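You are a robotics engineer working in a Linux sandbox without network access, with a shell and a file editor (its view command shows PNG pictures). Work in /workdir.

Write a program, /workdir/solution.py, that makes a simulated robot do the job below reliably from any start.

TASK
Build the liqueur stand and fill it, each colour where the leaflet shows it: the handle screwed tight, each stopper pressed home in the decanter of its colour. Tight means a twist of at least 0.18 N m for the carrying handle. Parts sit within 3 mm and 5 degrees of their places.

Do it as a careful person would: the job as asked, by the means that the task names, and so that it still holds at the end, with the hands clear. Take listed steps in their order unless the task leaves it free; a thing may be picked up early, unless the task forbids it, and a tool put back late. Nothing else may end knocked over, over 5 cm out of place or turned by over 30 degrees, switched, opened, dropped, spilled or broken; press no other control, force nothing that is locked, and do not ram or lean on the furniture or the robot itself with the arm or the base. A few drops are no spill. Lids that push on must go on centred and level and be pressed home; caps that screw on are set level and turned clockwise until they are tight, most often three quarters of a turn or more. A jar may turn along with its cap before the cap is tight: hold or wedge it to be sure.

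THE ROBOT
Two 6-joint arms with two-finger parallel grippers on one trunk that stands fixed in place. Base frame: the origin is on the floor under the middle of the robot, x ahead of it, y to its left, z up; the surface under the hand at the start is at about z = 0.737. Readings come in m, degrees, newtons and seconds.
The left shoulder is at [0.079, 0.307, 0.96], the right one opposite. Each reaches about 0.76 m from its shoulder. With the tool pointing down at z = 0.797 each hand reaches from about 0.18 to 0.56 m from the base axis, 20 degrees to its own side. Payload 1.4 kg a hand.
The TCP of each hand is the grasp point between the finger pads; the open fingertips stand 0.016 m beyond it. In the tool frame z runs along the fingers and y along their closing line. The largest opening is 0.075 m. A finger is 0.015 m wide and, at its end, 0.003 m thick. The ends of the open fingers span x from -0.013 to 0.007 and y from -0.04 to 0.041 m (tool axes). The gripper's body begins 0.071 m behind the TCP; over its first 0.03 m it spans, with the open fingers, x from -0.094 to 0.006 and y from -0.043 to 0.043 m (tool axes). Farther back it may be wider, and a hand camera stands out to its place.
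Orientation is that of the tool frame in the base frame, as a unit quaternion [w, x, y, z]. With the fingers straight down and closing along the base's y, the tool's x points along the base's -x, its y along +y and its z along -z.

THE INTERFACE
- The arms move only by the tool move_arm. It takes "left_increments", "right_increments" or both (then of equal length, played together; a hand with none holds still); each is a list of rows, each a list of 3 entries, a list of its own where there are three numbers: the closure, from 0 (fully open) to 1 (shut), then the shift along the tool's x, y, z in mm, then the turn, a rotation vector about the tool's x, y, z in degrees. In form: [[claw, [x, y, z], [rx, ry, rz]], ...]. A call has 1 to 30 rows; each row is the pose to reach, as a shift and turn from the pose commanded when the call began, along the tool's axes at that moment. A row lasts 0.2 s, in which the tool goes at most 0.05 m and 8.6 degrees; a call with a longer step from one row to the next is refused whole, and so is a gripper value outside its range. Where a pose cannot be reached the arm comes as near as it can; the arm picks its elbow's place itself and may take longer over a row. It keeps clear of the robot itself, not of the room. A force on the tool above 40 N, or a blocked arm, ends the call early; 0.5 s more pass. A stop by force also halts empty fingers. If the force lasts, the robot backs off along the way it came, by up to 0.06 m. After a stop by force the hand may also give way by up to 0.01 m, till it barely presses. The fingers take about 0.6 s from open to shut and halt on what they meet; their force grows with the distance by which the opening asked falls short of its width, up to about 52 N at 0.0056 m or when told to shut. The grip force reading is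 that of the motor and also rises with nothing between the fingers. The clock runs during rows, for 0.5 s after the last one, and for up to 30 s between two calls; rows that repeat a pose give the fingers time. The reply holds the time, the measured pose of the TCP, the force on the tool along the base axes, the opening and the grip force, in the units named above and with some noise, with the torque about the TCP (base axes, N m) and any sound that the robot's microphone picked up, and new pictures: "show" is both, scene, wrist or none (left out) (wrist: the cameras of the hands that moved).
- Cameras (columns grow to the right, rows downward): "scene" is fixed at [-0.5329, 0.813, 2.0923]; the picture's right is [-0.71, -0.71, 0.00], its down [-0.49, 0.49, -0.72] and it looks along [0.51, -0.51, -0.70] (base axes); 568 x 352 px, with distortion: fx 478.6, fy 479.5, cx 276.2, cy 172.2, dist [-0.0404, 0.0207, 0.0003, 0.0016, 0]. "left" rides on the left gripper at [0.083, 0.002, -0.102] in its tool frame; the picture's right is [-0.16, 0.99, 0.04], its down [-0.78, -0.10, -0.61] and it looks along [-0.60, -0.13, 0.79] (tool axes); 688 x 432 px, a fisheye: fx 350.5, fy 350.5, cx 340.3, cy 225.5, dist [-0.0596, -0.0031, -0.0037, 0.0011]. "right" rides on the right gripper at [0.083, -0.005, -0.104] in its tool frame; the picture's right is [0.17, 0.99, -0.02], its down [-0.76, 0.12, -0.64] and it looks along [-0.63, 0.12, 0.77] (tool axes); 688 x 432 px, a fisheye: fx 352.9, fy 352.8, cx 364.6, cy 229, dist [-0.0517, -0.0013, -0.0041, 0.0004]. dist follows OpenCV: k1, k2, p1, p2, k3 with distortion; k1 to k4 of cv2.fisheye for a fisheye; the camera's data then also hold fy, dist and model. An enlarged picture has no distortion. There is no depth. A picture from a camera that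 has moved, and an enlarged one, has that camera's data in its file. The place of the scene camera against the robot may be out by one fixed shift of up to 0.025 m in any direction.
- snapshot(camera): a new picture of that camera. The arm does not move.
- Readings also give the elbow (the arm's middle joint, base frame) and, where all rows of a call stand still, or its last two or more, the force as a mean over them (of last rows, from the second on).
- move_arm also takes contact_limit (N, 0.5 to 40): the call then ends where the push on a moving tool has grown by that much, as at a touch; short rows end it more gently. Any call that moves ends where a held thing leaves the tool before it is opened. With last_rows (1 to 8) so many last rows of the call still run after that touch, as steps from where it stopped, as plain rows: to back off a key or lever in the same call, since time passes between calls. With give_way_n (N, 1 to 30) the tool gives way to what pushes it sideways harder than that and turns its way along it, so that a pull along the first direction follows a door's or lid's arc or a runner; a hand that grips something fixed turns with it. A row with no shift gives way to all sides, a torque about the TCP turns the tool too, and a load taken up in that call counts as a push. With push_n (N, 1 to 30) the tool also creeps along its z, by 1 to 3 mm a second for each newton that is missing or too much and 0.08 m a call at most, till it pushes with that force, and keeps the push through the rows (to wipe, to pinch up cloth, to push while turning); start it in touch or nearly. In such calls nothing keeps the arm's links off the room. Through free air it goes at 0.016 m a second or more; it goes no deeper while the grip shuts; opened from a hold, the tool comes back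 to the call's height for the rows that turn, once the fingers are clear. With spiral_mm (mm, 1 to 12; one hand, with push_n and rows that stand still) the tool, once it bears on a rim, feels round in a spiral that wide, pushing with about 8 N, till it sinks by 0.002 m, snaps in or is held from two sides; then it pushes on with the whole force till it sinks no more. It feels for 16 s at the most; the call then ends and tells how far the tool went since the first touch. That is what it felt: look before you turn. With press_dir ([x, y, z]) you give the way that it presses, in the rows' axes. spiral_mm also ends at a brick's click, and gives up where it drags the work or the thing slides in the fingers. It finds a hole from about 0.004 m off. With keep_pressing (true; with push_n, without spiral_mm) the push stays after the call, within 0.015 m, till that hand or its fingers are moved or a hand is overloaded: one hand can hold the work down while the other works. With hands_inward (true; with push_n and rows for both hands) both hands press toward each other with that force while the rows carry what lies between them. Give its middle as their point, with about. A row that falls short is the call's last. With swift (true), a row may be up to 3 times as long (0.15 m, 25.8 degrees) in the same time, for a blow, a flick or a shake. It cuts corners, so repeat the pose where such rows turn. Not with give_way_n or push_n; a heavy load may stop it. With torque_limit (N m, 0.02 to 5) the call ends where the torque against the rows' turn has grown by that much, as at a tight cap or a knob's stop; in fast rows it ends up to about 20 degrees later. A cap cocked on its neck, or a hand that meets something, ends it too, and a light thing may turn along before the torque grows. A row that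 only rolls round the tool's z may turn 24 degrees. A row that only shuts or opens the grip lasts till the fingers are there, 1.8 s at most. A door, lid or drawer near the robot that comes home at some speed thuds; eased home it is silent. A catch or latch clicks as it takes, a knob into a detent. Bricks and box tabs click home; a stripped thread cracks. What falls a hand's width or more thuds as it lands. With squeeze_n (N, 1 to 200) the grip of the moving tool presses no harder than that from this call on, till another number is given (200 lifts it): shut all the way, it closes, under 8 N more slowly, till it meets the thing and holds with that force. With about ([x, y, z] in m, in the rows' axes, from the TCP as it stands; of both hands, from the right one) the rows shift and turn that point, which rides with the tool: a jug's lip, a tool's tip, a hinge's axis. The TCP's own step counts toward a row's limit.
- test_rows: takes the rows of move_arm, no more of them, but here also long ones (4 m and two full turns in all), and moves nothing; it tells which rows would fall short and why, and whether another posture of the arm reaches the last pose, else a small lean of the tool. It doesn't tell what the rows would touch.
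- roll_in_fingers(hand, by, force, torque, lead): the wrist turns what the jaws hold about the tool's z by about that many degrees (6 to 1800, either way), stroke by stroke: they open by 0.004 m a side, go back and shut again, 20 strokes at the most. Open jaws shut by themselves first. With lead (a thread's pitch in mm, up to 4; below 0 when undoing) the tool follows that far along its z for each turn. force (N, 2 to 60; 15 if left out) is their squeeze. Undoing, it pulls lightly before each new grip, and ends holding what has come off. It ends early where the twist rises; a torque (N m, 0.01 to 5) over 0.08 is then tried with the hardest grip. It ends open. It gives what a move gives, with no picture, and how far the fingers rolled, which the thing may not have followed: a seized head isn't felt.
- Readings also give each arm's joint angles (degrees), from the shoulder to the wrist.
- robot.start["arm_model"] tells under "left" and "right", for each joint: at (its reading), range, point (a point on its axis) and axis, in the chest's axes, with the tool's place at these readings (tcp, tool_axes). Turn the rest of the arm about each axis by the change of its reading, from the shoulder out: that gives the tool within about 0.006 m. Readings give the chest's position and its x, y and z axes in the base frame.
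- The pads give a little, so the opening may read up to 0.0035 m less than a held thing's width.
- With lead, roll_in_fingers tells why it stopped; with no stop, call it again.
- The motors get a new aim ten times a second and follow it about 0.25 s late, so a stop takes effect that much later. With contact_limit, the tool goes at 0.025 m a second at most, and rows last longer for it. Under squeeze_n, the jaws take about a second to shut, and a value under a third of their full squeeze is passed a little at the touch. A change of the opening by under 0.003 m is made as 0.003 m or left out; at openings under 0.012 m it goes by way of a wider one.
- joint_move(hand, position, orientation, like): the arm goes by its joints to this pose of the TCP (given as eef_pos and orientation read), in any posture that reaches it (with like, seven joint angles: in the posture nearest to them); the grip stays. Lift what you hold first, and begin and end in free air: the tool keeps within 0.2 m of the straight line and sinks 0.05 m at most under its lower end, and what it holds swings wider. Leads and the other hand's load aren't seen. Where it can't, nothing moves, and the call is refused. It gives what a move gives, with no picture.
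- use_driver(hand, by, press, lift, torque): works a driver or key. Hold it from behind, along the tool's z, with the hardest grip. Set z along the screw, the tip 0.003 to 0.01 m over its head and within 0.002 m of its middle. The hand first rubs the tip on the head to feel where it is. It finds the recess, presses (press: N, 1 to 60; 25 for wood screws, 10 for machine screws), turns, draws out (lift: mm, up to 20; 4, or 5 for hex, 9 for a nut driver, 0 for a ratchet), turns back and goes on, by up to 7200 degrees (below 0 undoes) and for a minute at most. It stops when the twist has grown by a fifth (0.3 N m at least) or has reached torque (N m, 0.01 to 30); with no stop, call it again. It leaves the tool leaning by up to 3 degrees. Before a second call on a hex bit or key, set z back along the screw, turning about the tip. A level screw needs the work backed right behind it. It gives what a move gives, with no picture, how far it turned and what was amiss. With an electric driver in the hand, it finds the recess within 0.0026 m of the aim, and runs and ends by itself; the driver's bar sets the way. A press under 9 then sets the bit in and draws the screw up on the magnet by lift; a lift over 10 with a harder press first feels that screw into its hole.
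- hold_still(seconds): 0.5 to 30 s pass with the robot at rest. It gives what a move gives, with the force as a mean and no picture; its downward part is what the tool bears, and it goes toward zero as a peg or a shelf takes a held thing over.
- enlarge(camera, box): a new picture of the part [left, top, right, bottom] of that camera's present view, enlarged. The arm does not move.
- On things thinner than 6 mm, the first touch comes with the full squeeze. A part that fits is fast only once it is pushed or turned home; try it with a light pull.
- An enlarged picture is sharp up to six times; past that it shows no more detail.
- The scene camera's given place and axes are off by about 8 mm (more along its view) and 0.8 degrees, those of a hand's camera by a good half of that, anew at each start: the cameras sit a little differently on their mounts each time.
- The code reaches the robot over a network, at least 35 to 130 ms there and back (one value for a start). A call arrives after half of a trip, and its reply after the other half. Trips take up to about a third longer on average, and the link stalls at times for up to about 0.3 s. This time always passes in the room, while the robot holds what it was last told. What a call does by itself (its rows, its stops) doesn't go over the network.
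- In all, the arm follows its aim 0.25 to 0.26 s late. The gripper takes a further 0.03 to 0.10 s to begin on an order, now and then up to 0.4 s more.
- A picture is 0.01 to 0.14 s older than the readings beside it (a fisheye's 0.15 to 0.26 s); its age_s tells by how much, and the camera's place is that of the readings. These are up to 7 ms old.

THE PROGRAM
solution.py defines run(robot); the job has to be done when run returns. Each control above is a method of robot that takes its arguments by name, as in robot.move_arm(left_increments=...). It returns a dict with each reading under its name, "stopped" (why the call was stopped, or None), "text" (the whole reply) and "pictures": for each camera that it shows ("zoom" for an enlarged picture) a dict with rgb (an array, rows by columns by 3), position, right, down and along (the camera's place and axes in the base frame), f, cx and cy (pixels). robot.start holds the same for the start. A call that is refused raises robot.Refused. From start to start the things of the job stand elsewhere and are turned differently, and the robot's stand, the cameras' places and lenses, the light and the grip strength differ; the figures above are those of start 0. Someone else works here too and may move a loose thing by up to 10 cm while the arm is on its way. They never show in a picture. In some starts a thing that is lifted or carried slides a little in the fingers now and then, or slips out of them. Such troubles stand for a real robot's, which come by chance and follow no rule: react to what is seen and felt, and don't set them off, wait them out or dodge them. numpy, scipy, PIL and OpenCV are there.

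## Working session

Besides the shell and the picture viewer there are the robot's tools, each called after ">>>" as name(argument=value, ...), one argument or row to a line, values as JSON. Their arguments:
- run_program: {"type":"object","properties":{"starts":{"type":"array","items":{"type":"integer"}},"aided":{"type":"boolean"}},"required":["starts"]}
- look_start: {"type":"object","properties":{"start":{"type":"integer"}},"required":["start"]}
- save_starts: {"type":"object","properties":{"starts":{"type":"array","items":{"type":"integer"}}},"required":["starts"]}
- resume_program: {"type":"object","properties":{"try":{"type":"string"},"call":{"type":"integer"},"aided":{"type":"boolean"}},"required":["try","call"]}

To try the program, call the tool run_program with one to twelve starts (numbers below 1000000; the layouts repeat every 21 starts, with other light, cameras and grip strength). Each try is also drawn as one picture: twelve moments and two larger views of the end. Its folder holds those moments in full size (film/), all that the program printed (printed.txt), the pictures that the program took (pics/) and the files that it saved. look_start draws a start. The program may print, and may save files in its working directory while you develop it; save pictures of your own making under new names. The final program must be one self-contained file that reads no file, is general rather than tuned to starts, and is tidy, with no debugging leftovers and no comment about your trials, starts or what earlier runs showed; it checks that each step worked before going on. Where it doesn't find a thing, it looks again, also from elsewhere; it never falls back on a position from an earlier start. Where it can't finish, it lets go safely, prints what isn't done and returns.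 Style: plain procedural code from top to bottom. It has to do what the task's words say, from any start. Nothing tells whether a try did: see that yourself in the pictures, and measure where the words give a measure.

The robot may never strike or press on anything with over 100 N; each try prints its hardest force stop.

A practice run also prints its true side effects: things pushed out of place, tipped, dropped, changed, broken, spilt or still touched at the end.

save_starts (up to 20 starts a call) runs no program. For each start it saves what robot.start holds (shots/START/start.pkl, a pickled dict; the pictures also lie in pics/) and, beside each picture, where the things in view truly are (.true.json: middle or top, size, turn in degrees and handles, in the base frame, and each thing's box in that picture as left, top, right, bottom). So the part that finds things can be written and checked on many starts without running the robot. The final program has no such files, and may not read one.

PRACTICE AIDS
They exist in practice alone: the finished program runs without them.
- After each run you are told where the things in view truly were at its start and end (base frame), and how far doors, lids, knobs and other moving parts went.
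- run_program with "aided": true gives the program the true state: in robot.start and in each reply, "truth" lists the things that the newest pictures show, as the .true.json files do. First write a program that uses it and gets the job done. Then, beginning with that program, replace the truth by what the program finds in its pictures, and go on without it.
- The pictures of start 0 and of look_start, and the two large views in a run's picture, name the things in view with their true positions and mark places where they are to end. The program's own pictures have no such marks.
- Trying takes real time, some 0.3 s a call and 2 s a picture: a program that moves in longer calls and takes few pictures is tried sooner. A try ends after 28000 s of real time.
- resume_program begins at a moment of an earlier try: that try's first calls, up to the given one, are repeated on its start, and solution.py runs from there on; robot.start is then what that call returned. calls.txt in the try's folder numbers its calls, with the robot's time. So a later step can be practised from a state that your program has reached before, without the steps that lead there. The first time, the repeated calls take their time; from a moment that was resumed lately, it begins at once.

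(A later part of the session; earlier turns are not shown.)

```bash
cd /workdir && cat src/34_clear.py src/40_move.py
```

```text
# ---------------------------------------------------------------- keeping clear of things
# The arm is a set of balls: x, y, z and radius, in mm.

FINGER_BALLS = np.array([(x, r, z, r) for z, r, far, count in (
    (13.5, 1.5, -6, 4), (10, 1.8, -10, 4), (5, 2.2, -15, 4), (-1, 2.6, -21, 4), (-8, 3.3, -28, 4),
    (-16, 4.3, -36, 4), (-26, 6.2, -46, 4), (-37, 8.5, -58, 4), (-49, 11, -84, 5))
    for x in np.linspace(far + r, 7 - r, count)])
BODY_BALLS = np.array(
    [(x, y, -73, 22) for x in (-79, -56, -33, -10) for y in (-29, 0, 29)]
    + [(-44, 0, z, 35) for z in (-105, -130, -155, -180)] + [(-84, 0, -100, 20)]
    + [(x, 0, -125, 16) for x in (0, 20, 40, 60)])
LINK_BALLS = {1: [(0, 0, z, 48) for z in (190, 264)], 2: [(x, 0, 60, 43) for x in (50, 100, 150, 200, 245)],
              3: [(35, 0, 35, 38), (74, 0, 50, 40), (74, 0, 85, 40)]}
TRUNK = {"kind": "trunk", "T": pose(), "box": [(-0.3, -0.38, 0), (0.13, 0.38, 0.99)], "rough": True}
ROOMY = 0.04


def placed_balls(T, balls):
    centres = balls[..., :3] @ np.swapaxes(T[..., :3, :3], -1, -2) + T[..., None, :3, 3]
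    return np.concatenate([centres, np.broadcast_to(balls[..., 3:], centres.shape[:-1] + (1,))], axis=-1)


def hand_balls(hand, opening):
    camera = np.append(to_world(camera_mount(hand), (0, 0, -0.018)), 0.03)
    balls = np.vstack([FINGER_BALLS * MM, FINGER_BALLS * MM * [1, -1, 1, 1], BODY_BALLS * MM, camera])
    slide = np.sign(balls * [0, 1, 0, 0]) * (np.arange(len(balls)) < 2 * len(FINGER_BALLS))[:, None]
    return balls + slide * np.asarray(opening)[..., None, None] / 2


def thing_balls(kind):
    if kind in SLAB:
        a, b, c = sized(SLAB[kind])
        return np.array([(x, y, c / 2, c / 2) for x in np.linspace(-a, a, 11) for y in np.linspace(-b, b, 8)])
    profile = sized(PROFILE[kind])
    profile = np.vstack([profile, (profile[1:] + profile[:-1])[np.diff(profile[:, 0]) > 0.02] / 2])
    return np.array([(r * np.cos(a), r * np.sin(a), z, 0) for z, r in profile for a in np.arange(8) * np.pi / 4])


def arm_balls(hand, q, opening, loaded=True):
    frames = true_frames(hand, arms[hand]["errors"], q)
    parts = [placed_balls(frames[-1], hand_balls(hand, opening))]
    parts += [placed_balls(frames[j], np.array(balls) * MM) for j, balls in LINK_BALLS.items()]
    held = arms[hand]["held"]
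    if loaded and held:
        parts.append(placed_balls(frames[-1] @ held["in hand"], thing_balls(held["kind"])))
    return np.concatenate(parts, axis=-2)


def obstacles(*without):
    return [TRUNK] + [t for t in world["things"] if t["T"] is not None and not any(t is w for w in without)]


def clearance(balls, things, most=ROOMY):
    """The least gap between each set of balls and the things, up to most."""
    flat = balls.reshape(-1, 4)
    gaps = np.full(len(flat), most)
    lows, highs = (np.ascontiguousarray(flat[:, :3].T + way * (flat[:, 3] + most)) for way in (-1, 1))
    for thing in things:
        corners = to_world(thing["T"], list(itertools.product(*bounds(thing).T)))
        near = np.flatnonzero(((lows < corners.max(0)[:, None]) & (highs > corners.min(0)[:, None])).all(0))
        if len(near):
            gaps[near] = np.minimum(gaps[near], distance(thing, to_local(thing["T"], flat[near, :3])) - flat[near, 3])
    return gaps.reshape(balls.shape[:-1]).min(-1)


def over_table(balls):
    return (balls[..., 2] - balls[..., 3]).min(-1) - world["table"]


def room_around(hand, q):
    """The gap between the arm with its load and everything else, for postures q."""
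    arm, other = arms[hand], OTHER[hand]
    balls = arm_balls(hand, q, max(arm["width"], arm["opening"]))
    gap = np.minimum(clearance(balls, obstacles(arm["held"])), over_table(balls))
    theirs = arm_balls(other, arms[other]["q"], WIDEST, loaded=False)
    theirs = theirs[(theirs[:, 3] > 0.025) | (np.arange(len(theirs)) % 6 == 0)]
    apart = cdist(balls[..., :3].reshape(-1, 3), theirs[:, :3]) - theirs[:, 3]
    return np.minimum(gap, (apart.min(1).reshape(balls.shape[:-1]) - balls[..., 3]).min(-1) - 0.04)


def effort(step):
    """About how many metres the hand's farthest part goes in a change of posture."""
    return length(step * [0.6, 0.45, 0.35, 0.28, 0.22, 0.14])


def tightness(hand, a, b):
    """The least gap on the way from posture a to b, and how far the hand goes close to things."""
    count = int(effort(b - a) / 0.012) + 2
    gaps = room_around(hand, np.linspace(a, b, count))
    return gaps.min(), 0.012 * ((1 - gaps / ROOMY) ** 2).sum()


def route(hand, goal):
    """Postures that lead clear of everything to the goal, or None."""
    start, chance = arms[hand]["q"], world["chance"]
    ends = np.array([start, goal])
    needed = min(0.014, room_around(hand, ends).min() - 2 * MM)
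    tools = tool_at(hand, ends)
    inward = unit((SHOULDER[hand][:3, 3] - tools[:, :3, 3]) * [1, 1, 0])
    nodes = np.vstack([ends] + [joints_for(hand, shifted(tools, UP * up + inward * back - tools[:, :3, 2] * out))
                                for up, back, out in ((0.04, 0, 0), (0.09, 0.01, 0), (0.15, 0.04, 0),
                                                      (0.06, 0.06, 0), (0.02, 0, 0.06), (0.17, 0.13, 0))])
    nodes = nodes[(leeway(nodes) > -6 * DEG * (nodes[:, 2] < JOINT_RANGE[0, 2])) | (np.arange(len(nodes)) < 2)]
    tested = {}
    for _ in range(4):
        costs = effort(nodes[:, None] - nodes) + 0.06
        for _ in range(60):
            for pair, cost in tested.items():
                costs[pair] = costs[pair[::-1]] = cost
            total, before = dijkstra(costs, indices=0, return_predecessors=True)
            if total[1] > 100:
                break
            path = [1]
            while path[0]:
                path.insert(0, before[path[0]])
            fresh = [pair for pair in zip(path, path[1:]) if pair not in tested]
            if not fresh:
                return nodes[path[1:]]
            for pair in fresh:
                least, close = tightness(hand, *nodes[list(pair)])
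                tested[pair] = costs[pair] + 6 * close if least > needed else 1e3
        extra = ends[chance.integers(2, size=300)] + chance.normal(size=(300, 6)) * chance.uniform(0.1, 0.6, (300, 1))
        extra = extra[leeway(extra) > 0]
        nodes = np.vstack([nodes, extra[room_around(hand, extra) > 0.03][:14]])
    return None


# ---------------------------------------------------------------- moving and looking

def read_pose(reply, hand):
    w, x, y, z = reply[hand + "_orientation"]
    return pose(reply[hand + "_eef_pos"], Rotation.from_quat([x, y, z, w]).as_matrix())


def picture_pose(picture):
    return pose(picture["position"], turn(turn_vector(np.column_stack([picture[k] for k in ("right", "down", "along")]))))


def take_readings(reply):
    for hand, arm in arms.items():
        arm["read"] = read_pose(reply, hand)
        q = solve_joints(inverse(SHOULDER[hand]) @ arm["read"])
        arm["drift"] = np.clip(arm["drift"] + (q - arm["q"]) / (0.1 * DEG), -1, 1)
        arm.update(q=q, width=reply[hand + "_gripper_width"], force=np.array(reply[hand + "_wrist_force"]),
                   torque=np.array(reply[hand + "_torque"]))
        if arm["held"]:
            arm["held"]["T"] = tool_pose(hand) @ arm["held"]["in hand"]


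def wake_up(robot):
    world.clear()
    world.update(robot=robot, scale=1.0, table=TABLE_HEIGHT, things=[], sightings=[], views=[],
                 chance=np.random.default_rng(0))
    for hand in SIDE:
        lens = robot.start["pictures"][hand]
        arms[hand] = {"errors": USUAL_ERRORS, "lens": lens, "mount": inverse(read_pose(robot.start, hand)) @ picture_pose(lens),
                      "q": np.zeros(6), "drift": np.zeros(6), "opening": WIDEST, "held": None}
    take_readings(robot.start)
    for arm in arms.values():
        arm["aim"] = arm["q"]


def play(hand, postures, openings=None, **options):
    """Run through postures, a row each. Returns why the arm was stopped, or None."""
    arm, robot = arms[hand], world["robot"]
    openings = np.broadcast_to(arm["opening"] if openings is None else openings, len(postures))
    for first in range(0, len(postures), 30):
        aims, widths = np.array(postures[first:first + 30]), openings[first:first + 30]
        steps = as_nudge(inverse(link_frames(arm["aim"])[-1]) @ link_frames(aims)[-1])
        rows = [[float(np.clip(1 - width / WIDEST, 0, 1)), (step[3:] / MM).tolist(), (step[:3] / DEG).tolist()]
                for step, width in zip(steps, widths)]
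        reply = robot.move_arm(**{hand + "_increments": rows}, **options)
        take_readings(reply)
        arm.update(aim=arm["q"] if reply["stopped"] else aims[-1], opening=float(widths[-1]))
        if reply["stopped"]:
            return reply["stopped"]
    return None


def paced(postures, pace):
    """Pick rows from a finely divided way, so that the tool starts and ends gently."""
    tools = link_frames(postures)[-1]
    steps = as_nudge(inverse(tools[:-1]) @ tools[1:])
    rows = np.append(0, np.cumsum(np.maximum(length(steps[:, 3:]) / 0.046, length(steps[:, :3]) / (8 * DEG)) + 1e-9))
    count = int(rows[-1] / pace + 2.3)
    speed = np.minimum(np.minimum(np.arange(count) + 1, count - np.arange(count)) / 2.2, 1)
    marks = np.cumsum(speed) / speed.sum() * rows[-1]
    return np.column_stack([np.interp(np.append(marks, rows[-1]), rows, joint) for joint in postures.T])


def travel(hand, goal):
    """Take the arm round all things to a posture. Tells whether it got there."""
    for _ in range(2):
        postures = route(hand, goal)
        if postures is None:
            return False
        if not any(play(hand, paced(np.linspace(arms[hand]["aim"], q, 60), 1.0)) for q in postures):
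            return True
        if arms[hand]["held"] and not still_holds(hand):
            return False
    return False


def glide(hand, T, pace=0.4, **options):
    """Move the tool straight to pose T. Returns why it was stopped, or None."""
    postures = joints_for(hand, between(tool_at(hand, arms[hand]["aim"]), T, np.linspace(0, 1, 30)), arms[hand]["drift"])
    return play(hand, paced(postures, pace), **options)


def trim(hand):
    """In free air: allow from now on for most of what the arm is off its aim."""
    arms[hand]["aim"] = 0.35 * arms[hand]["aim"] + 0.65 * arms[hand]["q"]


def settle(hand, T, tolerance=0.5 * MM, point=(0, 0, 0), pace=0.4):
    """Glide to T, then make up for friction until a point of the tool is within tolerance."""
    for _ in range(5):
        miss = inverse(T) @ tool_pose(hand)
        if length(to_world(miss, point) - point) < tolerance and length(turn_vector(miss[:3, :3])) < DEG:
            break
        trim(hand)
        if glide(hand, T, pace):
            return False
    return True


def set_fingers(hand, opening, rows=1, **options):
    arm = arms[hand]
    return play(hand, [arm["aim"]] * rows, np.linspace(arm["width"], opening, rows + 1)[1:], **options)


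def still_holds(hand):
    return arms[hand]["width"] > 3 * MM


def look(hand, points, margin=0.01):
    """An enlarged picture of the surroundings of some points, or None if they are out of view."""
    arm, lens = arms[hand], arms[hand]["lens"]
    around = np.reshape(points, (-1, 1, 3)) + margin * np.vstack([np.eye(3), -np.eye(3)])
    local = to_local(tool_pose(hand) @ camera_mount(hand), around.reshape(-1, 3))
    angle = np.minimum(np.arctan2(length(local[:, :2]), local[:, 2]), 1.0)
    radius = lens["f"] * angle * np.polyval([*lens["dist"][::-1], 1], angle ** 2)
    pixels = unit(local[:, :2]) * radius[:, None] + [lens["cx"], lens["cy"]]
    middle, half = (pixels.max(0) + pixels.min(0)) / 2, np.maximum(np.ptp(pixels, axis=0) / 2, 55)
    box = np.clip([middle - half, middle + half], 0, lens["rgb"].shape[1::-1]).astype(int)
    if np.ptp(box, axis=0).min() < 30:
        return None
    picture = world["robot"].enlarge(camera=hand, box=box.ravel().tolist())["pictures"]["zoom"]
    q = solve_joints(inverse(SHOULDER[hand]) @ picture_pose(picture) @ inverse(arm["mount"]))
    return place_view({"rgb": picture["rgb"], "f": picture["f"], "centre": np.array([picture["cx"], picture["cy"]]),
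                       "hand": hand, "q": q, "drift": arm["drift"], "width": arm["width"], "cache": {}})


def place_view(view):
    """Work out where camera and fingers were for a picture, by what is now known of the arm."""
    tool = true_frames(view["hand"], arms[view["hand"]]["errors"], view["q"], view["drift"])[-1]
    view.update(T=tool @ camera_mount(view["hand"]), fingers=[{"kind": "fingers", "T": tool, "opening": view["width"]}])
    return view


def look_at(hand, thing, margin=0.01):
    return look(hand, to_world(thing["T"], list(itertools.product(*bounds(thing).T))), margin)


def viewpoints(hand, point, radius, count=50000):
    """Random postures whose camera shows a ball round the point beside the fingers; and the cameras' places."""
    q = world["chance"].uniform(JOINT_RANGE[0] + 5 * DEG, JOINT_RANGE[1] - 5 * DEG, (count, 6))
    x, y, _ = to_local(SHOULDER[hand], point)
    q[:, 0] = np.arctan2(y, x) + q[:, 0] * 0.5
    q[:, 1] = world["chance"].uniform(0, 115 * DEG, count) - q[:, 2] - q[:, 3]
    q = q[leeway(q) > 5 * DEG]
    tool = tool_at(hand, q)
    eye = camera_mount(hand)[:3, 3]
    sight = rotate(np.swapaxes(tool[:, :3, :3], 1, 2), point - tool[:, :3, 3]) - eye
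    size = np.arctan2(radius, length(sight))
    shows = ((np.abs(np.arctan2(-sight[:, 0], sight[:, 2]) - 17 * DEG) < np.maximum(14 * DEG - size, 4 * DEG))
             & (np.abs(np.arcsin(unit(sight)[:, 1])) < np.maximum(34 * DEG - size, 10 * DEG)))
    q, tool = q[shows], tool[shows]
    free = room_around(hand, q) > 0.025
    return q[free], tool[free, :3, 3] + tool[free, :3, :3] @ eye


def park(hand):
    """Fold the arm away on its own side."""
    goal = DEG * np.array([38 * SIDE[hand], -22, 8, 72, 0, 0])
    return effort(goal - arms[hand]["q"]) < 0.05 or travel(hand, goal)
```

```bash
cd /workdir && cat src/45_base.py src/60_grips.py src/70_handle.py
```

```text
# ---------------------------------------------------------------- finding the base, and calibrating on it

def plane_grid(low, high, step, z):
    x, y = np.meshgrid(np.arange(low[0], high[0], step), np.arange(low[1], high[1], step), indexing="ij")
    return np.stack([x, y, np.full_like(x, z)], axis=-1)


def peaks(score, apart, least, count):
    """The cells of the highest local maxima."""
    cells = np.argwhere((score >= cv2.dilate(score, np.ones((apart, apart), np.uint8))) & (score > least))
    return tuple(cells[np.argsort(-score[tuple(cells.T)])[:count]].T)


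def four_hole_poses(view):
    """Poses of the base that would put its corner holes on four dark dots of the picture."""
    grid = plane_grid((0.2, -0.6), (0.95, 0.7), 1.5 * MM, world["table"] + height_of("base"))
    pixels = project(view, to_local(view["T"], grid))
    light = np.log(cv2.GaussianBlur(sample(view["rgb"].max(2).astype(np.float32), pixels), (0, 0), 0.9) + 12)
    ring = [(5, 0), (-5, 0), (0, 5), (0, -5), (4, 3), (-3, 4), (-4, -3), (3, -4)]
    darker = (np.min([np.roll(light, shift, (0, 1)) for shift in ring], axis=0) - light) * in_picture(view, pixels)
    cells = peaks(darker, 9, 0.08, 80)
    dots, pixels = grid[cells][:, :2] @ [1, 1j], pixels[cells]
    holes = sized([(x, y, SLAB["base"][2]) for x, y in CORNERS])
    poses = []
    for i, j in itertools.combinations(range(len(dots)), 2):
        diagonal = dots[j] - dots[i]
        if not 0.19 < abs(diagonal) < 0.32:
            continue
        others = (dots[i] + dots[j]) / 2 + diagonal / 2 * complex(*CORNERS[1]) / complex(*CORNERS[3]) * np.array([[1], [-1]])
        if np.abs(dots - others).min(1).max() < 0.03:
            seen = pixels[[i, *np.abs(dots - others).argmin(1), j]]
            _, spin, place = cv2.solvePnP(holes, (seen - view["centre"]) / view["f"], np.eye(3), None)
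            X = pose(place.ravel(), turn(spin.ravel()))
            miss = length(project(view, to_world(X, holes)) - seen).max()
            if miss < 2.5 and (view["T"] @ X)[2, 2] > np.cos(13 * DEG):
                poses.append((miss, view["T"] @ X))
    return [T for _, T in sorted(poses, key=lambda entry: entry[0])[:6]]


def spot_base(view, expected=None):
    """The fit of the base in a picture whose camera may still be some degrees out, or None."""
    if expected is not None:
        found = fit(view, expected, (2, 2, 2, 10, 10, 10), 0.02)
        if found and found["match"] > 0.62 and found["count"] > 90:
            return found
    fits = []
    for T in four_hole_poses(view):
        as_base, as_plate = (fit(view, {"kind": kind, "T": T @ pose((0, 0, height_of("base") - height_of(kind)))},
                                 (3, 3, 3, 10, 10, 10), reaches=(6, 3, 2, 2)) for kind in ("base", "plate"))
        if as_base and as_base["match"] > 0.5 and not (as_plate and as_plate["match"] > 0.75 * as_base["match"]):
            fits.append(as_base)
    return max(fits, key=lambda found: found["match"], default=None)


def go_and_see(hand, point, radius, distance, steep=1.0, unlike=()):
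    """Bring the camera to about that distance from a point, looking another way than those in unlike."""
    postures, eyes = viewpoints(hand, point, radius)
    sight = unit(eyes - point)
    cost = (0.5 * effort(postures - arms[hand]["q"]) + np.abs(np.log(length(eyes - point) / distance))
            - steep * sight[:, 2] + sum(np.exp(-(length(sight - old) / 0.5) ** 2) for old in unlike))
    return any(travel(hand, q) for q in postures[np.argsort(cost)[:3]])


def find_base():
    for hand, y in [("left", 0.1), ("right", -0.12), ("left", 0.35), ("right", 0.05), ("left", -0.05), ("right", -0.35)] * 2:
        point = np.array([0.55, y, world["table"]])
        park(OTHER[hand])
        if go_and_see(hand, point, 0.2, 0.5):
            found = spot_base(look(hand, point, 0.32))
            if found:
                return {"kind": "base", "T": pose(found["T"][:3, 3], about(2, yaw_of(found["T"])))}, hand
    return None, None


def sight_fingers(hand):
    """Find where the open fingers are as seen from their camera; keep the clearest result."""
    arm = arms[hand]
    view = look(hand, to_world(tool_pose(hand), [(0, -0.05, 0), (0, 0.05, 0)]))
    found = fit(view, view["fingers"][0], (0.2, 0.2, 0.2, 6, 6, 6), 0.012, (20, 12, 7, 4, 2, 2))
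    if found and found["match"] > arm.get("finger match", 0.5):
        arm.update({"fingers": found["X"], "finger match": found["match"]})


def spread_out(postures, first, count):
    """Some postures that differ as much as they can, in an order that is short to go through."""
    chosen = [first]
    for _ in range(min(count, len(postures))):
        weights = [2, 1.5, 1.5, 1, 1.3, 0.7]
        chosen.append(postures[cdist(postures * weights, np.array(chosen) * weights).min(1).argmax()])
    tour = [chosen.pop(0)]
    while chosen:
        tour.append(chosen.pop(effort(np.array(chosen) - tour[-1]).argmin()))
    return tour[1:]


def calibrate(hand, base):
    """Learn an arm's errors by looking at the base from many postures. Tells whether that worked."""
    park(OTHER[hand])
    for count in (10, 6, 6):
        postures, eyes = viewpoints(hand, middle_of(base), 0.1)
        sight = eyes - middle_of(base)
        good = (length(sight) > 0.26) & (unit(sight)[:, 2] > min(0.55, np.median(unit(sight)[:, 2])))
        agreeing = 0
        for q in spread_out(postures[good], arms[hand]["q"], count):
            view = travel(hand, q) and look_at(hand, base, 0.02)
            found = view and spot_base(view, base)
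            if found:
                if arms[hand].get("finger match", 0) < 0.8:
                    sight_fingers(hand)
                note_sighting(view, base, found)
                world["views"].append(dict(view, cache={}))
                agreeing = sum(miss < 7 and s["hand"] == hand for miss, s in zip(adjust_arms(), world["sightings"]))
        if agreeing >= 8:
            return True
    return False


# ---------------------------------------------------------------- choosing grips

# Where turned parts are gripped: height in mm, and how much less that place is liked.
GRIP_HEIGHTS = {"pillar": [(27, 0)], "glass": [(48, 0)], "decanter": [(103, 0)], "stopper": [(23, 0)],
                "handle": [(104, 0), (70, 0.3)]}
# How far toward the fingertips the part's axis may lie, in mm, and how much less that is liked.
BITES = [(3, 0), (8, 0.25), (11, 0.7), (13, 1.5)]
SPARE_OPENING = 0.013


def width_at(kind, height):
    heights, radii = sized(PROFILE[kind]).T
    return 2 * np.interp(height, heights, radii)


def plate_webs():
    """The strips of the plate that the fingers can span: the two points where they touch."""
    holes = [(np.array([x, y], float), r) for x, y, r in HOLES["plate"] if r > 10]
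    webs = [(a + unit(b - a) * r, b + unit(a - b) * s, (r < 20) + (s < 20))
            for (a, r), (b, s) in itertools.combinations(holes, 2) if length(a - b) - r - s < 60]
    for (centre, r), axis in itertools.product(holes, (0, 1)):
        way = np.eye(2)[axis] * np.sign(centre[axis])
        if way.any():
            webs.append((centre + way * r, centre + way * (SLAB["plate"][axis] - abs(centre[axis])), r < 20))
    return webs + [(b, a, narrow) for a, b, narrow in webs]


def grips_of(kind):
    """All grips on a kind of thing: the tool's pose in its frame, its width there, the opening, a cost."""
    grips = []
    if kind == "plate":
        for (a, b, narrow), tilt in itertools.product(plate_webs(), np.arange(-10, 51, 10) * DEG):
            slope = 1 / (np.sin(tilt) + np.cos(tilt))
            inside = MM * np.array([7 - 10 * slope, 0, 26 - 10 * (slope + 1 / np.cos(tilt))])
            axes = about(2, np.arctan2(*(b - a) * [-1, 1])) @ about(1, np.pi - tilt)
            width = sized(length(b - a)) + (3 + 1.5 * narrow) * MM
            grips.append((pose(sized([*(a + b) / 2, 2.5]), axes) @ pose(-inside), width, min(width + 0.011, WIDEST),
                          0.3 * narrow + length(a + b) / 200 + abs(tilt - 20 * DEG)))
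    else:
        for (height, cost), (bite, more), tilt in itertools.product(GRIP_HEIGHTS[kind], BITES, np.arange(-135, 136, 7.5) * DEG):
            width = width_at(kind, sized(height))
            grips.append((pose(sized([0, 0, height]), about(1, np.pi - tilt)) @ pose((0, 0, -bite * MM)), width,
                          width_at(kind, sized(GRIP_HEIGHTS[kind][0][0])) + SPARE_OPENING, cost + more))
    return dict(zip(("T", "width", "opening", "cost"), map(np.array, zip(*grips))))


def some_grips(grips, which):
    return {key: values[which] for key, values in grips.items()}


def spins_of(kind):
    """The turns about its own axis that leave a thing as it is."""
    return pose(axes=about(2, np.arange(0, 360, 180 if kind == "plate" else 10) * DEG))


def rate_tools(hand, tools, openings, thing, T, rise):
    """What it costs to have the tool at these poses round a thing at T, and to rise from there."""
    cost = np.full(len(tools), np.inf)
    index = np.flatnonzero(over_table(placed_balls(tools, hand_balls(hand, openings))) > MM)
    q = joints_for(hand, tools[index])
    index, q = index[leeway(q) > 2 * DEG], q[leeway(q) > 2 * DEG]
    spare = np.minimum(leeway(q), leeway(joints_for(hand, shifted(tools[index], UP * rise))) + 2 * DEG)
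    balls = arm_balls(hand, q, openings[index], loaded=False)
    gap = np.where(spare > 2 * DEG, 0.014, 0.0)
    others, itself = obstacles(thing), [dict(thing, T=T)]
    for up in np.linspace(0, rise, 3):
        alive = gap > 2 * MM
        raised = balls[alive] + [0, 0, up, 0]
        gap[alive] = np.minimum.reduce([gap[alive], clearance(raised, others, 0.014), 5 * clearance(raised, itself, 0.003)])
    cost[index] = np.where(gap > 2 * MM, 2 * (1 - gap / 0.014) ** 2 + 1.5 * np.exp(-spare / (7 * DEG)), np.inf)
    return cost + 0.6 * (1 + tools[:, 2, 2]) + 4 * tools[:, 2, 1] ** 2


def rate_grips(hand, thing, T, grips, rise=0.045):
    """For each grip on a thing at pose T: the cost and the tool's pose at the best turn about its axis."""
    tools = T @ spins_of(thing["kind"]) @ grips["T"][:, None]
    openings = np.repeat(grips["opening"], tools.shape[1])
    cost = rate_tools(hand, tools.reshape(-1, 4, 4), openings, thing, T, rise).reshape(tools.shape[:2])
    return cost.min(1), tools[np.arange(len(tools)), cost.argmin(1)]


# ---------------------------------------------------------------- picking up and putting in

def best_fit(view, thing, spread, doubt, axes=np.eye(3)):
    """Fit a thing; an eight-sided one is tried at several turns about its axis."""
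    best = None
    for roll in (0, 15, 30) if thing["kind"] in EIGHT_SIDED else (0,):
        before, thing["T"] = thing["T"], thing["T"] @ pose(axes=about(2, roll * DEG))
        found = view and fit(view, thing, spread, doubt, (16, 9, 5, 3, 2, 2), axes)
        thing["T"] = before
        if found and (best is None or found["match"] > best["match"]):
            best = found
    return best


def rest_axes(thing):
    """Upright axes whose x runs along a lying thing."""
    return about(2, np.arctan2(thing["T"][1, 2], thing["T"][0, 2]))


def measure(hand, thing, doubt):
    """Look at a resting thing and correct its pose. Tells whether it was there."""
    shift = (doubt / MM, doubt / MM, 1.0)
    twist = (0.3, 0.3, 15) if upright(thing) else (15, 0.4, 10)
    found = best_fit(look_at(hand, thing, doubt), thing, twist + shift, doubt, rest_axes(thing))
    if found and found["match"] > 0.4:
        thing["T"] = found["T"]
    return bool(found and found["match"] > 0.4)


def measure_in_hand(hand, doubt=3 * MM):
    thing, tool = arms[hand]["held"], tool_pose(hand)
    found = best_fit(look_at(hand, thing, doubt), thing, (2, 6, 2, doubt / MM, 1, doubt / MM), doubt, tool[:3, :3])
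    if found and found["match"] > 0.4:
        thing.update({"T": found["T"], "in hand": inverse(tool) @ found["T"]})
    return bool(found and found["match"] > 0.4)


def measure_stand(hand, part, doubt):
    """Look at one part of the stand and correct the pose of all that is mounted."""
    view = look_at(hand, part, 0.0)
    found = view and fit(view, part, (0.15, 0.15, 0.25 * doubt / MM, doubt / MM, doubt / MM, 0.6), doubt)
    if found and found["match"] > 0.4:
        change = found["T"] @ inverse(part["T"])
        for thing in world["things"]:
            if thing.get("mounted"):
                moved = change @ thing["T"]
                thing["T"] = pose(moved[:3, 3], about(2, yaw_of(moved)))
    return bool(found and found["match"] > 0.4)


def carried(kind, old, new):
    """The least motion that takes a thing from one pose to another, leaving out turns that change nothing."""
    if kind in SLAB:
        new = min(new @ spins_of(kind), key=lambda T: abs(wrap(yaw_of(T) - yaw_of(old))))
        return new @ inverse(old)
    return pose(new[:3, 3], align(old[:3, 2], new[:3, 2])) @ pose(-old[:3, 3])


def pick(hand, thing, tool, width, opening):
    arm, planned = arms[hand], thing["T"]
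    arm["opening"] = opening
    if not travel(hand, joints_for(hand, shifted(tool, UP * 0.045))):
        return False
    for doubt in (12 * MM, 2 * MM):
        if not measure(hand, thing, doubt):
            return False
        goal = carried(thing["kind"], planned, thing["T"]) @ tool
        if doubt > 5 * MM:
            settle(hand, shifted(goal, UP * 0.045), 2.5 * MM)
            settle(hand, shifted(goal, UP * 0.002), 2.5 * MM)
    settle(hand, goal, 0.6 * MM)
    play(hand, [arm["aim"]] * 4, [width + 0.004, width, 0, 0])
    arm["held"], thing["in hand"] = thing, inverse(tool_pose(hand)) @ thing["T"]
    measure_in_hand(hand)
    glide(hand, shifted(goal, UP * 0.045))
    measure_in_hand(hand)
    return still_holds(hand)


def put_in(hand, host, spot, entry, seat, opening):
    arm = arms[hand]
    thing = arm["held"]

    def place(z):
        return host["T"] @ pose(sized([*spot, z]))

    grip = {"T": inverse(thing["in hand"])[None], "opening": np.array([opening])}
    cost, tools = rate_grips(hand, thing, place(seat), grip, 0.03)
    if np.isinf(cost[0]):
        return False

    def tool_for(z):
        return carried(thing["kind"], tools[0] @ thing["in hand"], place(z)) @ tools[0]

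    if not travel(hand, joints_for(hand, tool_for(entry + 30))):
        return False
    for z, doubt, tolerance in ((entry + 5, 3 * MM, MM), (entry + 2, MM, 0.4 * MM)):
        measure_in_hand(hand)
        measure_stand(hand, host, doubt)
        settle(hand, tool_for(z), tolerance, thing["in hand"][:3, 3])
    for z in (entry - 2, entry - 6, seat + 1, seat - 1):
        glide(hand, tool_for(z), 0.1)
    measure_in_hand(hand)
    if thing["kind"] == "handle":
        return True
    set_fingers(hand, opening, 2)
    arm["held"], thing["mounted"] = None, True
    glide(hand, shifted(tool_pose(hand), UP * 0.045))
    thing["T"] = place(seat)
    measure(hand, thing, 3 * MM)
    return True
```

```bash
cd /workdir && cat dev/shim.py dev/x1.py dev/x5.py dev/c2.py dev/show.py dev/lib.py dev/mk.sh dev/fake.py dev/b5.py dev/rep.py dev/mont.py
```

```text
# ======== dev instrumentation
import time, pickle, os, sys, traceback
np.set_printoptions(precision=2,suppress=True,linewidth=220)
DEV={'n':0,'t0':time.time(),'fits':[],'views':[],'log':open('log.txt','w'),'depth':0}
def log(*a):
    print(f"[{DEV['n']:4d} {DEV.get('clock',0):6.1f} {time.time()-DEV['t0']:5.0f}]"+' '*DEV['depth'],*a,file=DEV['log'],flush=True)
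class Spy:
    def __init__(s,robot): s.r=robot;s.start=robot.start;s.Refused=robot.Refused
    def __getattr__(s,name):
        def f(**k):
            r=getattr(s.r,name)(**k);DEV['n']+=1;DEV['clock']=r.get('clock',DEV.get('clock',0));DEV['r']=r
            if r.get('truth'): DEV['truth']=r['truth']
            if r.get('stopped') or 'sound' in r.get('text','').lower() or 'heard' in r.get('text','').lower() or set(k)&{'push_n','torque_limit','contact_limit'}:
                log('REPLY',{a:b for a,b in k.items() if 'incr' not in a},' / '.join(l for l in r['text'].split('\n') if not l.startswith(('left_','right_','chest','clock')))[:500])
            return r
        return f
def _short(x):
    if isinstance(x,dict): return x.get('kind','view' if 'rgb' in x else 'dict')+(str(x.get('colour') or '')) if 'match' not in x else f"match {x['match']:.2f}/{x['count']}"
    if isinstance(x,np.ndarray): return str(x[:3,3]*1000) if x.shape==(4,4) else str(x) if x.size<8 else f'arr{x.shape}'
    if isinstance(x,float): return f'{x:.4g}'
    if isinstance(x,(list,tuple)): return '('+','.join(_short(y) for y in x[:8])+')'
    return str(x)[:60]
def trace(*names):
    for name in names:
        if name not in globals(): continue
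        def w(*a,_f=globals()[name],_n=name,**k):
            log('>',_n,*map(_short,a));DEV['depth']+=1;t=time.process_time()
            try: r=_f(*a,**k)
            finally: DEV['depth']-=1
            log('<',_n,_short(r),f'cpu {time.process_time()-t:.1f}');return r
        globals()[name]=w
_look,_fit,_glide,_adjust=look,fit,glide,adjust_arms
def bare(t): return {k:v for k,v in t.items() if k in('kind','T','box','rough','colour','opening','mounted')}
def look(hand,*a,**k):
    v=_look(hand,*a,**k)
    if v: v['n']=DEV['n'];DEV['views'].append(dict({k:x for k,x in v.items() if k not in('rgb','cache')},by=sys._getframe(1).f_code.co_name,scale=world['scale'],table=world['table'],things=[bare(t) for t in world['things']]))
    return v
def fit(view,thing,*a,**k):
    f=_fit(view,thing,*a,**k)
    if f:
        fr=sys._getframe(1)
        while fr.f_code.co_name in('best_fit','<genexpr>','<listcomp>','w'): fr=fr.f_back
        c=f['centre'];d=((f['T']@c)[:3,3]-(thing['T']@c)[:3,3])*1000
        DEV['fits'].append(dict(n=view['n'],kind=thing['kind'],T0=thing['T'],T=f['T'],X=f['X'],match=f['match'],by=fr.f_code.co_name,pix=project(view,to_world(f['X'],seen_outline(view,thing,f['X'],7)[0])).astype(np.float32)))
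        if DEV.get('fitlog',1): log('  fit',fr.f_code.co_name,thing['kind'],f"{f['match']:.2f}/{f['count']}",'d',d,'axis',np.degrees(f['T'][:3,2]),'foot',(f['T'][:3,3]-[0,0,world['table']])*1000)
    return f
def glide(hand,T,*a,**k):
    T0=tool_pose(hand);r=_glide(hand,T,*a,**k);N=tool_pose(hand)
    log('  glide',hand[0],(T[:3,3]-T0[:3,3])*1000,'miss',(N[:3,3]-T[:3,3])*1000,np.degrees(turn_vector(N[:3,:3]@T[:3,:3].T)),'F',arms[hand]['force'],arms[hand]['torque'],'w',round(arms[hand]['width']*1000,1),r or '')
    return r
def adjust_arms():
    m=_adjust();log('  adjust',m[-12:].round(1),round(world['scale']*244,1),round(world['table'],4));return m
def checkpoint(name):
    w={k:v for k,v in world.items() if k not in('robot','views')}
    pickle.dump((w,{h:{k:v for k,v in a.items() if k!='lens'}|{'lens':dict(a['lens'],rgb=np.zeros((432,688,0)))} for h,a in arms.items()},DEV['n']),open(f"ck_{DEV['n']}.pkl",'wb'));log('CHECKPOINT',name,DEV['n'])
def restore(robot,path):
    w,a,n=pickle.load(open(path,'rb'));world.update(w,robot=robot);arms.update(a);DEV['n']=n
def finish():
    pickle.dump((DEV['views'],DEV['fits']),open('fits.pkl','wb'));log('END cpu',time.process_time())
def truth_things(tr,base):
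    out=[]
    for t in tr:
        k=t['name'].split()[-1];th={'kind':k};a=np.radians(t['yaw'])
        if k in SLAB: th['T']=pose([*t['centre'][:2],t['foot_top_z'][0]],about(2,a))
        elif t['tilt']<45: th['T']=pose([*t['centre'][:2],t['foot_top_z'][0]])
        else:
            R=about(2,a+(np.pi if k=='stopper' else 0))@about(1,np.pi/2);th['T']=pose([*t['centre'][:2],t['foot_top_z'][0]+radius_of(k)],R)@pose((0,0,-height_of(k)/2))
        out.append(th)
    B=[t for t in out if t['kind']=='base'][0]['T'];C=pose(base['T'][:3,3],about(2,wrap(yaw_of(base['T'])-yaw_of(B),np.pi)*.3))@pose(-B[:3,3])
    return [dict(t,T=C@t['T']) for t in out if t['kind']!='base']
trace('find_base','calibrate','pick','put_in','travel')
def run(robot):
    try: main(Spy(robot))
    except Exception: log(traceback.format_exc());print(traceback.format_exc())
    finally: finish()
def step(kind,host,spot,entry,seat):
    g=grips_of(kind);G=host['T']@pose(sized([*spot,seat]));best=(np.inf,)
    L=[t for t in world['things'] if t['kind']==kind and not t.get('mounted') and not t.get('bad')]
    for h in SIDE:
        pl=rate_grips(h,L[0],G,g,.03)[0]
        for th in L:
            c,tl=rate_grips(h,th,th['T'],g);c=c+pl+g['cost'];i=c.argmin()
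            if c[i]<best[0]: best=(c[i],h,th,tl[i],g['width'][i],g['opening'][i])
    log('PLAN',kind,best[0],best[3][:3,2] if len(best)>1 else '')
    if len(best)<2: return False
    park(OTHER[best[1]]);checkpoint('before '+kind)
    if not pick(*best[1:]): best[2]['bad']=1;arms[best[1]]['held']=None;return False
    checkpoint('holding '+kind)
    return put_in(best[1],host,spot,entry,seat,best[5])
def main(robot):
    wake_up(robot)
    world['things']=[{'kind':'unknown','T':pose(),'rough':True,'box':[(.2,-.9,0),(1,.9,TABLE_HEIGHT+.13)]},{'kind':'unknown','T':pose(),'rough':True,'box':[(.7,-.9,0),(1,.9,TABLE_HEIGHT+.3)]}]
    base,hand=find_base()
    for h in (hand,OTHER[hand]): calibrate(h,base)
    for h in SIDE:
        e=arms[h]['errors'];log(h,np.degrees(e[0]),np.c_[np.degrees(e[3:,:3]),e[3:,3:]*1000].ravel(),arms[h].get('finger match'))
    base['mounted']=True
    world['things']=[base]+truth_things(robot.start['truth'],base)
    checkpoint('calibrated')
    ok=True
    for c in CORNERS:
        ok&=step('pillar',base,c,22.3,10.3)
        if any(a['held'] for a in arms.values()): return
    if ok and step('plate',base,(0,0),66.8,49.5): step('handle',base,(0,0),66.8,58)
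    checkpoint('end')
def best_stroke(H):
    g=grips_of('handle');best=(0,)
    A=np.arange(0,720,7.5)*DEG
    for hand in SIDE:
        for tilt in np.arange(40,100,10):
            G=pose(sized([0,0,104]),about(1,np.pi-tilt*DEG))@pose((0,0,-.003))
            tools=pose(H['T'][:3,3],about(2,yaw_of(H['T'])+np.pi/8-A))@G
            c=rate_tools(hand,tools,np.full(len(A),.045),H,H['T'],0.04);ok=c<2.2
            run=[np.argmin(ok[i:i+48]) for i in range(0,48,6)];i=np.argmax(run)
            if run[i]>best[0]: best=(run[i],hand,tools[i*6],tilt)
    return best
def main(robot):
    restore(robot,'/workdir/runs/011_start0/ck_276.pkl');take_readings(robot.start)
    for a in arms.values(): a['aim']=a['q']
    base=world['things'][0];hand='right';H=arms[hand]['held']
    T=tool_pose(hand)
    for z in(4,8): glide(hand,shifted(T,-UP*z*MM),.1)
    DEV['fitlog']=0
    measure_in_hand(hand);log('foot',(H['T'][:3,3]-base['T'][:3,3])*1000)
    set_fingers(hand,.045,2);arms[hand]['held']=None;H['mounted']=True
    glide(hand,shifted(T,UP*.04))
    f=best_fit(look_at(hand,H),H,(3,3,15,3,3,3),.004);H['T']=f['T'];log('foot',(H['T'][:3,3]-base['T'][:3,3])*1000,np.degrees(H['T'][:3,2]),f['match'])
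    n,hand,tool,tilt=best_stroke(H);log(n,hand,tilt);park(OTHER[hand]);arms[hand]['opening']=.045
    travel(hand,joints_for(hand,shifted(tool,UP*.04)));settle(hand,tool,1.5*MM)
    span=min(int((n-1)/6),3)*45;total=0
    for k in range(14):
        f=best_fit(look_at(hand,H),H,(1,1,15,3,3,3),.004);H['T']=f['T'];log('foot',(H['T'][:3,3]-base['T'][:3,3])*1000,np.degrees(H['T'][:3,2]),f['match'],np.degrees(yaw_of(H['T'])),[(t['name'][-6:],t['centre'],t['yaw'],t['tilt']) for t in DEV['truth'] if t['name'][-4:] in('ndle','base')])
        c=to_world(H['T'],sized([0,0,104]));tool=shifted(tool,c-to_world(tool,(0,0,.003)));settle(hand,tool,1*MM)
        checkpoint('stroke')
        if f['match']<.4: return
        play(hand,[arms[hand]['aim']]*3,[.036,.03,0]);T=tool_pose(hand)
        def at(a): return shifted(pose(c,about(2,-a*DEG))@pose(-c)@T,-UP*.004)
        for a in range(15,span+1,15):
            r=play(hand,joints_for(hand,at(a-15+np.arange(1,6)*3.)));total+=15;N=tool_pose(hand)
            log('turn',total,'miss',(N-at(a))[:3,3]*1000,np.degrees(turn_vector(N[:3,:3]@at(a)[:3,:3].T)),arms[hand]['force'],arms[hand]['torque'],arms[hand]['width'])
            if abs(arms[hand]['torque'][2])>.4: checkpoint('tight');return
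        set_fingers(hand,.045,2)
        play(hand,joints_for(hand,at(np.linspace(span,0,int(span/6)))))
from lib import *
from show import load
def loadrun(r,ck=None):
    run='/workdir/runs/'+r.replace('_','_start')
    f=sorted(glob.glob(run+'/ck_*.pkl'),key=lambda f:int(f.split('_')[-1][:-4]))[0] if ck is None else f'{run}/ck_{ck}.pkl'
    w,a,n=pickle.load(open(f,'rb'));world.clear();world.update(w);arms.update(a)
    views,fits=load(r)
    for v in views: v['cache']={};place_view(v)
    return views
def img(v):
    v['rgb']=cv2.imread(v['file'])[...,::-1].copy();return v
if __name__=='__main__':
    V=loadrun('008_14');v=img([v for v in V if v['n']==78][0])
    im=cv2.resize(v['rgb'][240:560,20:540,::-1],None,fx=3,fy=3,interpolation=cv2.INTER_CUBIC)
    for x in range(0,im.shape[1],100): cv2.putText(im,str(x),(x,15),0,.5,(0,0,255));cv2.line(im,(x,15),(x,30),(0,0,255))
    cv2.imwrite('/workdir/v/a.png',im)
    print(world['scale'],v['f'],to_local(v['T'],middle_of(v['target'])))
# usage: show.py out cols scale run:filter ... ; filter = python expr over n,kind,by,match
import sys,pickle,cv2,glob,numpy as np
from mont import mont
def rundir(r): return '/workdir/runs/'+r.replace('_','_start') if 'start' not in r else r
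def load(r):
    run=rundir(r);views,fits=pickle.load(open(run+'/fits.pkl','rb'))
    files=sorted(glob.glob(run+'/pics/*_zoom.png'),key=lambda f:int(f.split('/')[-1].split('_')[0]))
    if len(files)!=len(views): print('count differs',len(files),len(views))
    for v,f in zip(views[::-1],files[::-1]): v['file']=f
    return views,fits
if __name__=='__main__':
  ims=[]
  for a in sys.argv[4:]:
    r,ex=a.split(':',1);views,fits=load(r)
    for v in views:
        F=[f for f in fits if f['n']==v['n']];f=max(F,key=lambda f:f['match']) if F else dict(n=v['n'],kind='',by=v['by'],match=0,pix=[])
        if eval(ex,{},f):
            im=cv2.imread(v.get('file',''))
            if im is None: continue
            for u in f['pix']: cv2.circle(im,(int(round(u[0]*8)),int(round(u[1]*8))),6,(0,255,0),-1,cv2.LINE_AA,3)
            cv2.putText(im,f"{r} {v['n']} {f['by']} {f['kind']} {f['match']:.2f}",(5,24),0,.8,(0,0,255),2);ims.append(im)
  print(len(ims));mont(ims[:40],'/workdir/v/'+sys.argv[1]+'.png',int(sys.argv[2]),float(sys.argv[3]))
import glob, pickle, time, sys, json
for _f in sorted(glob.glob('/workdir/src/*.py')): exec(compile(open(_f).read(),_f,'exec'))
from mont import mont
np.set_printoptions(precision=3,suppress=True,linewidth=200)
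if 'TIP' not in globals(): TIP=.016
def draw(view,things,im=None,col=(0,255,0),spacing=7):
    if im is None: im=view['rgb'][...,::-1].copy()
    for t in things:
        if t['T'] is None or (t['kind'] not in PROFILE and t['kind'] not in SLAB): continue
        X=inverse(view['T'])@t['T'];P,D=seen_outline(view,t,X,spacing)
        for u in project(view,to_world(X,P)): cv2.circle(im,(int(round(u[0]*8)),int(round(u[1]*8))),7,col,-1,cv2.LINE_AA,3)
    return im
#!/bin/sh
cd /workdir; cat src/*.py dev/shim.py "$@" > solution.py; python3 -m py_compile solution.py && wc -l solution.py
from lib import *
class Fake:
    class Refused(Exception): pass
    def __init__(s,start):
        s.start=start;s.T={h:read_pose(start,h) for h in SIDE};s.w={h:.075 for h in SIDE};s.clock=0;s.calls=0
    def reply(s):
        r={'stopped':None,'clock':s.clock,'text':''}
        for h in SIDE:
            q=Rotation.from_matrix(s.T[h][:3,:3]).as_quat()
            r.update({h+'_eef_pos':s.T[h][:3,3],h+'_orientation':np.roll(q,1),h+'_gripper_width':s.w[h],h+'_wrist_force':[0,0,0],h+'_torque':[0,0,0]})
        return r
    def move_arm(s,left_increments=None,right_increments=None,**k):
        s.calls+=1
        for h,rows in(('left',left_increments),('right',right_increments)):
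            if rows:
                A=nudge(np.array([[0]*6]+[list(np.array(r[2])*DEG)+list(np.array(r[1])*MM) for r in rows]));d=as_nudge(inverse(A[:-1])@A[1:])
                assert length(d[:,:3]).max()<8.6*DEG and length(d[:,3:]).max()<.05,d
                s.T[h]=s.T[h]@A[-1];s.w[h]=.075*(1-rows[-1][0]);s.clock+=.5+.2*len(rows)
        return s.reply()
KIND={'base':'base','pillar':'pillar','plate':'plate','glass':'glass','decanter':'decanter','handle':'handle','stopper':'stopper'}
def truth_things(tr):
    out=[]
    for t in tr:
        k=t['name'].split()[-1];th={'kind':k};a=np.radians(t['yaw'])
        if k in SLAB: th['T']=pose([*t['centre'][:2],t['foot_top_z'][0]],about(2,a))
        elif t['tilt']<45: th['T']=pose([*t['centre'][:2],t['foot_top_z'][0]])
        else:
            R=about(2,a+(np.pi/2 if k=='stopper' else -np.pi/2))@about(1,np.pi/2);th['T']=pose([*t['centre'][:2],t['foot_top_z'][0]+radius_of(k)],R)@pose((0,0,-height_of(k)/2))
        out.append(th)
    return out
def layout(n):
    st=pickle.load(open(f'/workdir/shots/{n}/start.pkl','rb'));wake_up(Fake(st));tr={}
    for m in (n,n+21,n+42):
      for f in glob.glob(f'/workdir/shots/{m}/pics/*.true.json'):
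        for t in json.load(open(f))['things']: tr[t['name'],round(t['centre'][0],2),round(t['centre'][1],2)]=t
      break
    tr=list(tr.values());b=[t for t in tr if 'base' in t['name']][0]
    world.update(scale=b['size'][0]/.244,table=b['foot_top_z'][0]);world['things']=truth_things(tr)
    return world['things']
if __name__=='__main__':
    print(abs(turn([[.1,.2,.3]])-Rotation.from_rotvec([.1,.2,.3]).as_matrix()).max())
    T=layout(5)
    for h in SIDE:
        t=time.time();print(park(h),time.time()-t,tool_pose(h)[:3,3],world['robot'].clock)
    t=time.time();q,e=viewpoints('left',middle_of(T[0]),.1);print(len(q),time.time()-t)
    for th in T[1:]:
        g=grips_of(th['kind'])
        for h in SIDE:
            t=time.time();c,tl=rate_grips(h,th,th['T'],g);i=(c+g['cost']).argmin();t1=time.time()
            r=route(h,joints_for(h,shifted(tl[i],UP*.045))) if np.isfinite(c[i]) else None
            print(th['kind'],h,np.isfinite(c).sum(),round(c[i],2),tl[i][:3,2],round(t1-t,2),None if r is None else len(r),round(time.time()-t1,2))
from fake import *
for n in range(21):
    T=layout(n);base=[t for t in T if t['kind']=='base'][0];out=[]
    def goal(x,y,z): return base['T']@pose(sized([x,y,z]))
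    steps=[('pillar',[goal(x,y,10.8) for x,y in CORNERS]),('plate',[goal(0,0,49.8)]),('handle',[goal(0,0,66)]),('glass',[goal(x,y,22.3) for x,y in BACK_ROW+FRONT_ROW]),('decanter',[goal(x,y,22.3) for x,y in MIDDLE_ROW]),('stopper',[goal(x,y,125) for x,y in MIDDLE_ROW])]
    for kind,goals in steps:
        g=grips_of(kind);L=[t for t in T if t['kind']==kind];out.append('|'+kind[:3])
        for G in goals:
            if not L: out.append('-');continue
            pl={h:rate_grips(h,L[0],G,g,.03)[0] for h in SIDE}
            res=[]
            for th in L:
                pk={h:rate_grips(h,th,th['T'],g,.03)[0] for h in SIDE}
                res.append((min((pk[h]+pl[h]+g['cost']).min() for h in SIDE),min((pk[h]+g['cost']).min() for h in SIDE)))
            i=min(range(len(L)),key=lambda i:res[i]);d,p=res[i];c=min((pl[h]+g['cost']).min() for h in SIDE)
            out.append(f'{d:.1f}' if d<2 else f'{d:.1f}({p:.1f},{c:.1f})')
            if kind!='stopper': L.pop(i)['T']=G if kind!='handle' else goal(0,0,55)
    print(n,*out,flush=True)
def rep(f,*pairs):
    f='/workdir/src/'+f if '/' not in f else f
    s=open(f).read()
    for a,b in zip(pairs[::2],pairs[1::2]):
        assert s.count(a)==1,(s.count(a),a)
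        s=s.replace(a,b)
    open(f,'w').write(s)
def setfn(f,name,text):
    import re
    f='/workdir/src/'+f if '/' not in f else f
    s=open(f).read()
    m=re.search(r'^def '+name+r'\(.*?(?=^\S|\Z)',s,re.S|re.M) if False else None
    i=s.index('\ndef '+name+'(')+1
    m=re.search(r'\n\n\n(?=\S|\Z)',s[i:])
    j=i+m.end() if m else len(s)
    open(f,'w').write(s[:i]+(text.strip('\n')+'\n\n\n' if text.strip() else '')+s[j:])
import sys, cv2, numpy as np
def mont(files, out, cols=2, scale=1.0):
    ims=[cv2.imread(f) if isinstance(f,str) else f for f in files]
    ims=[cv2.resize(i,None,fx=scale,fy=scale,interpolation=cv2.INTER_CUBIC if scale>1 else cv2.INTER_AREA) for i in ims]
    h=max(i.shape[0] for i in ims); w=max(i.shape[1] for i in ims)
    rows=(len(ims)+cols-1)//cols
    M=np.zeros((rows*h,cols*w,3),np.uint8)
    for k,i in enumerate(ims):
        M[(k//cols)*h:(k//cols)*h+i.shape[0],(k%cols)*w:(k%cols)*w+i.shape[1]]=i
        if isinstance(files[k],str): cv2.putText(M,'/'.join(files[k].split('/')[-3:]),((k%cols)*w+3,(k//cols)*h+12),0,0.4,(0,255,0),1)
    cv2.imwrite(out,M)
if __name__=='__main__':
    mont(sys.argv[4:],sys.argv[1],int(sys.argv[2]),float(sys.argv[3]))
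```

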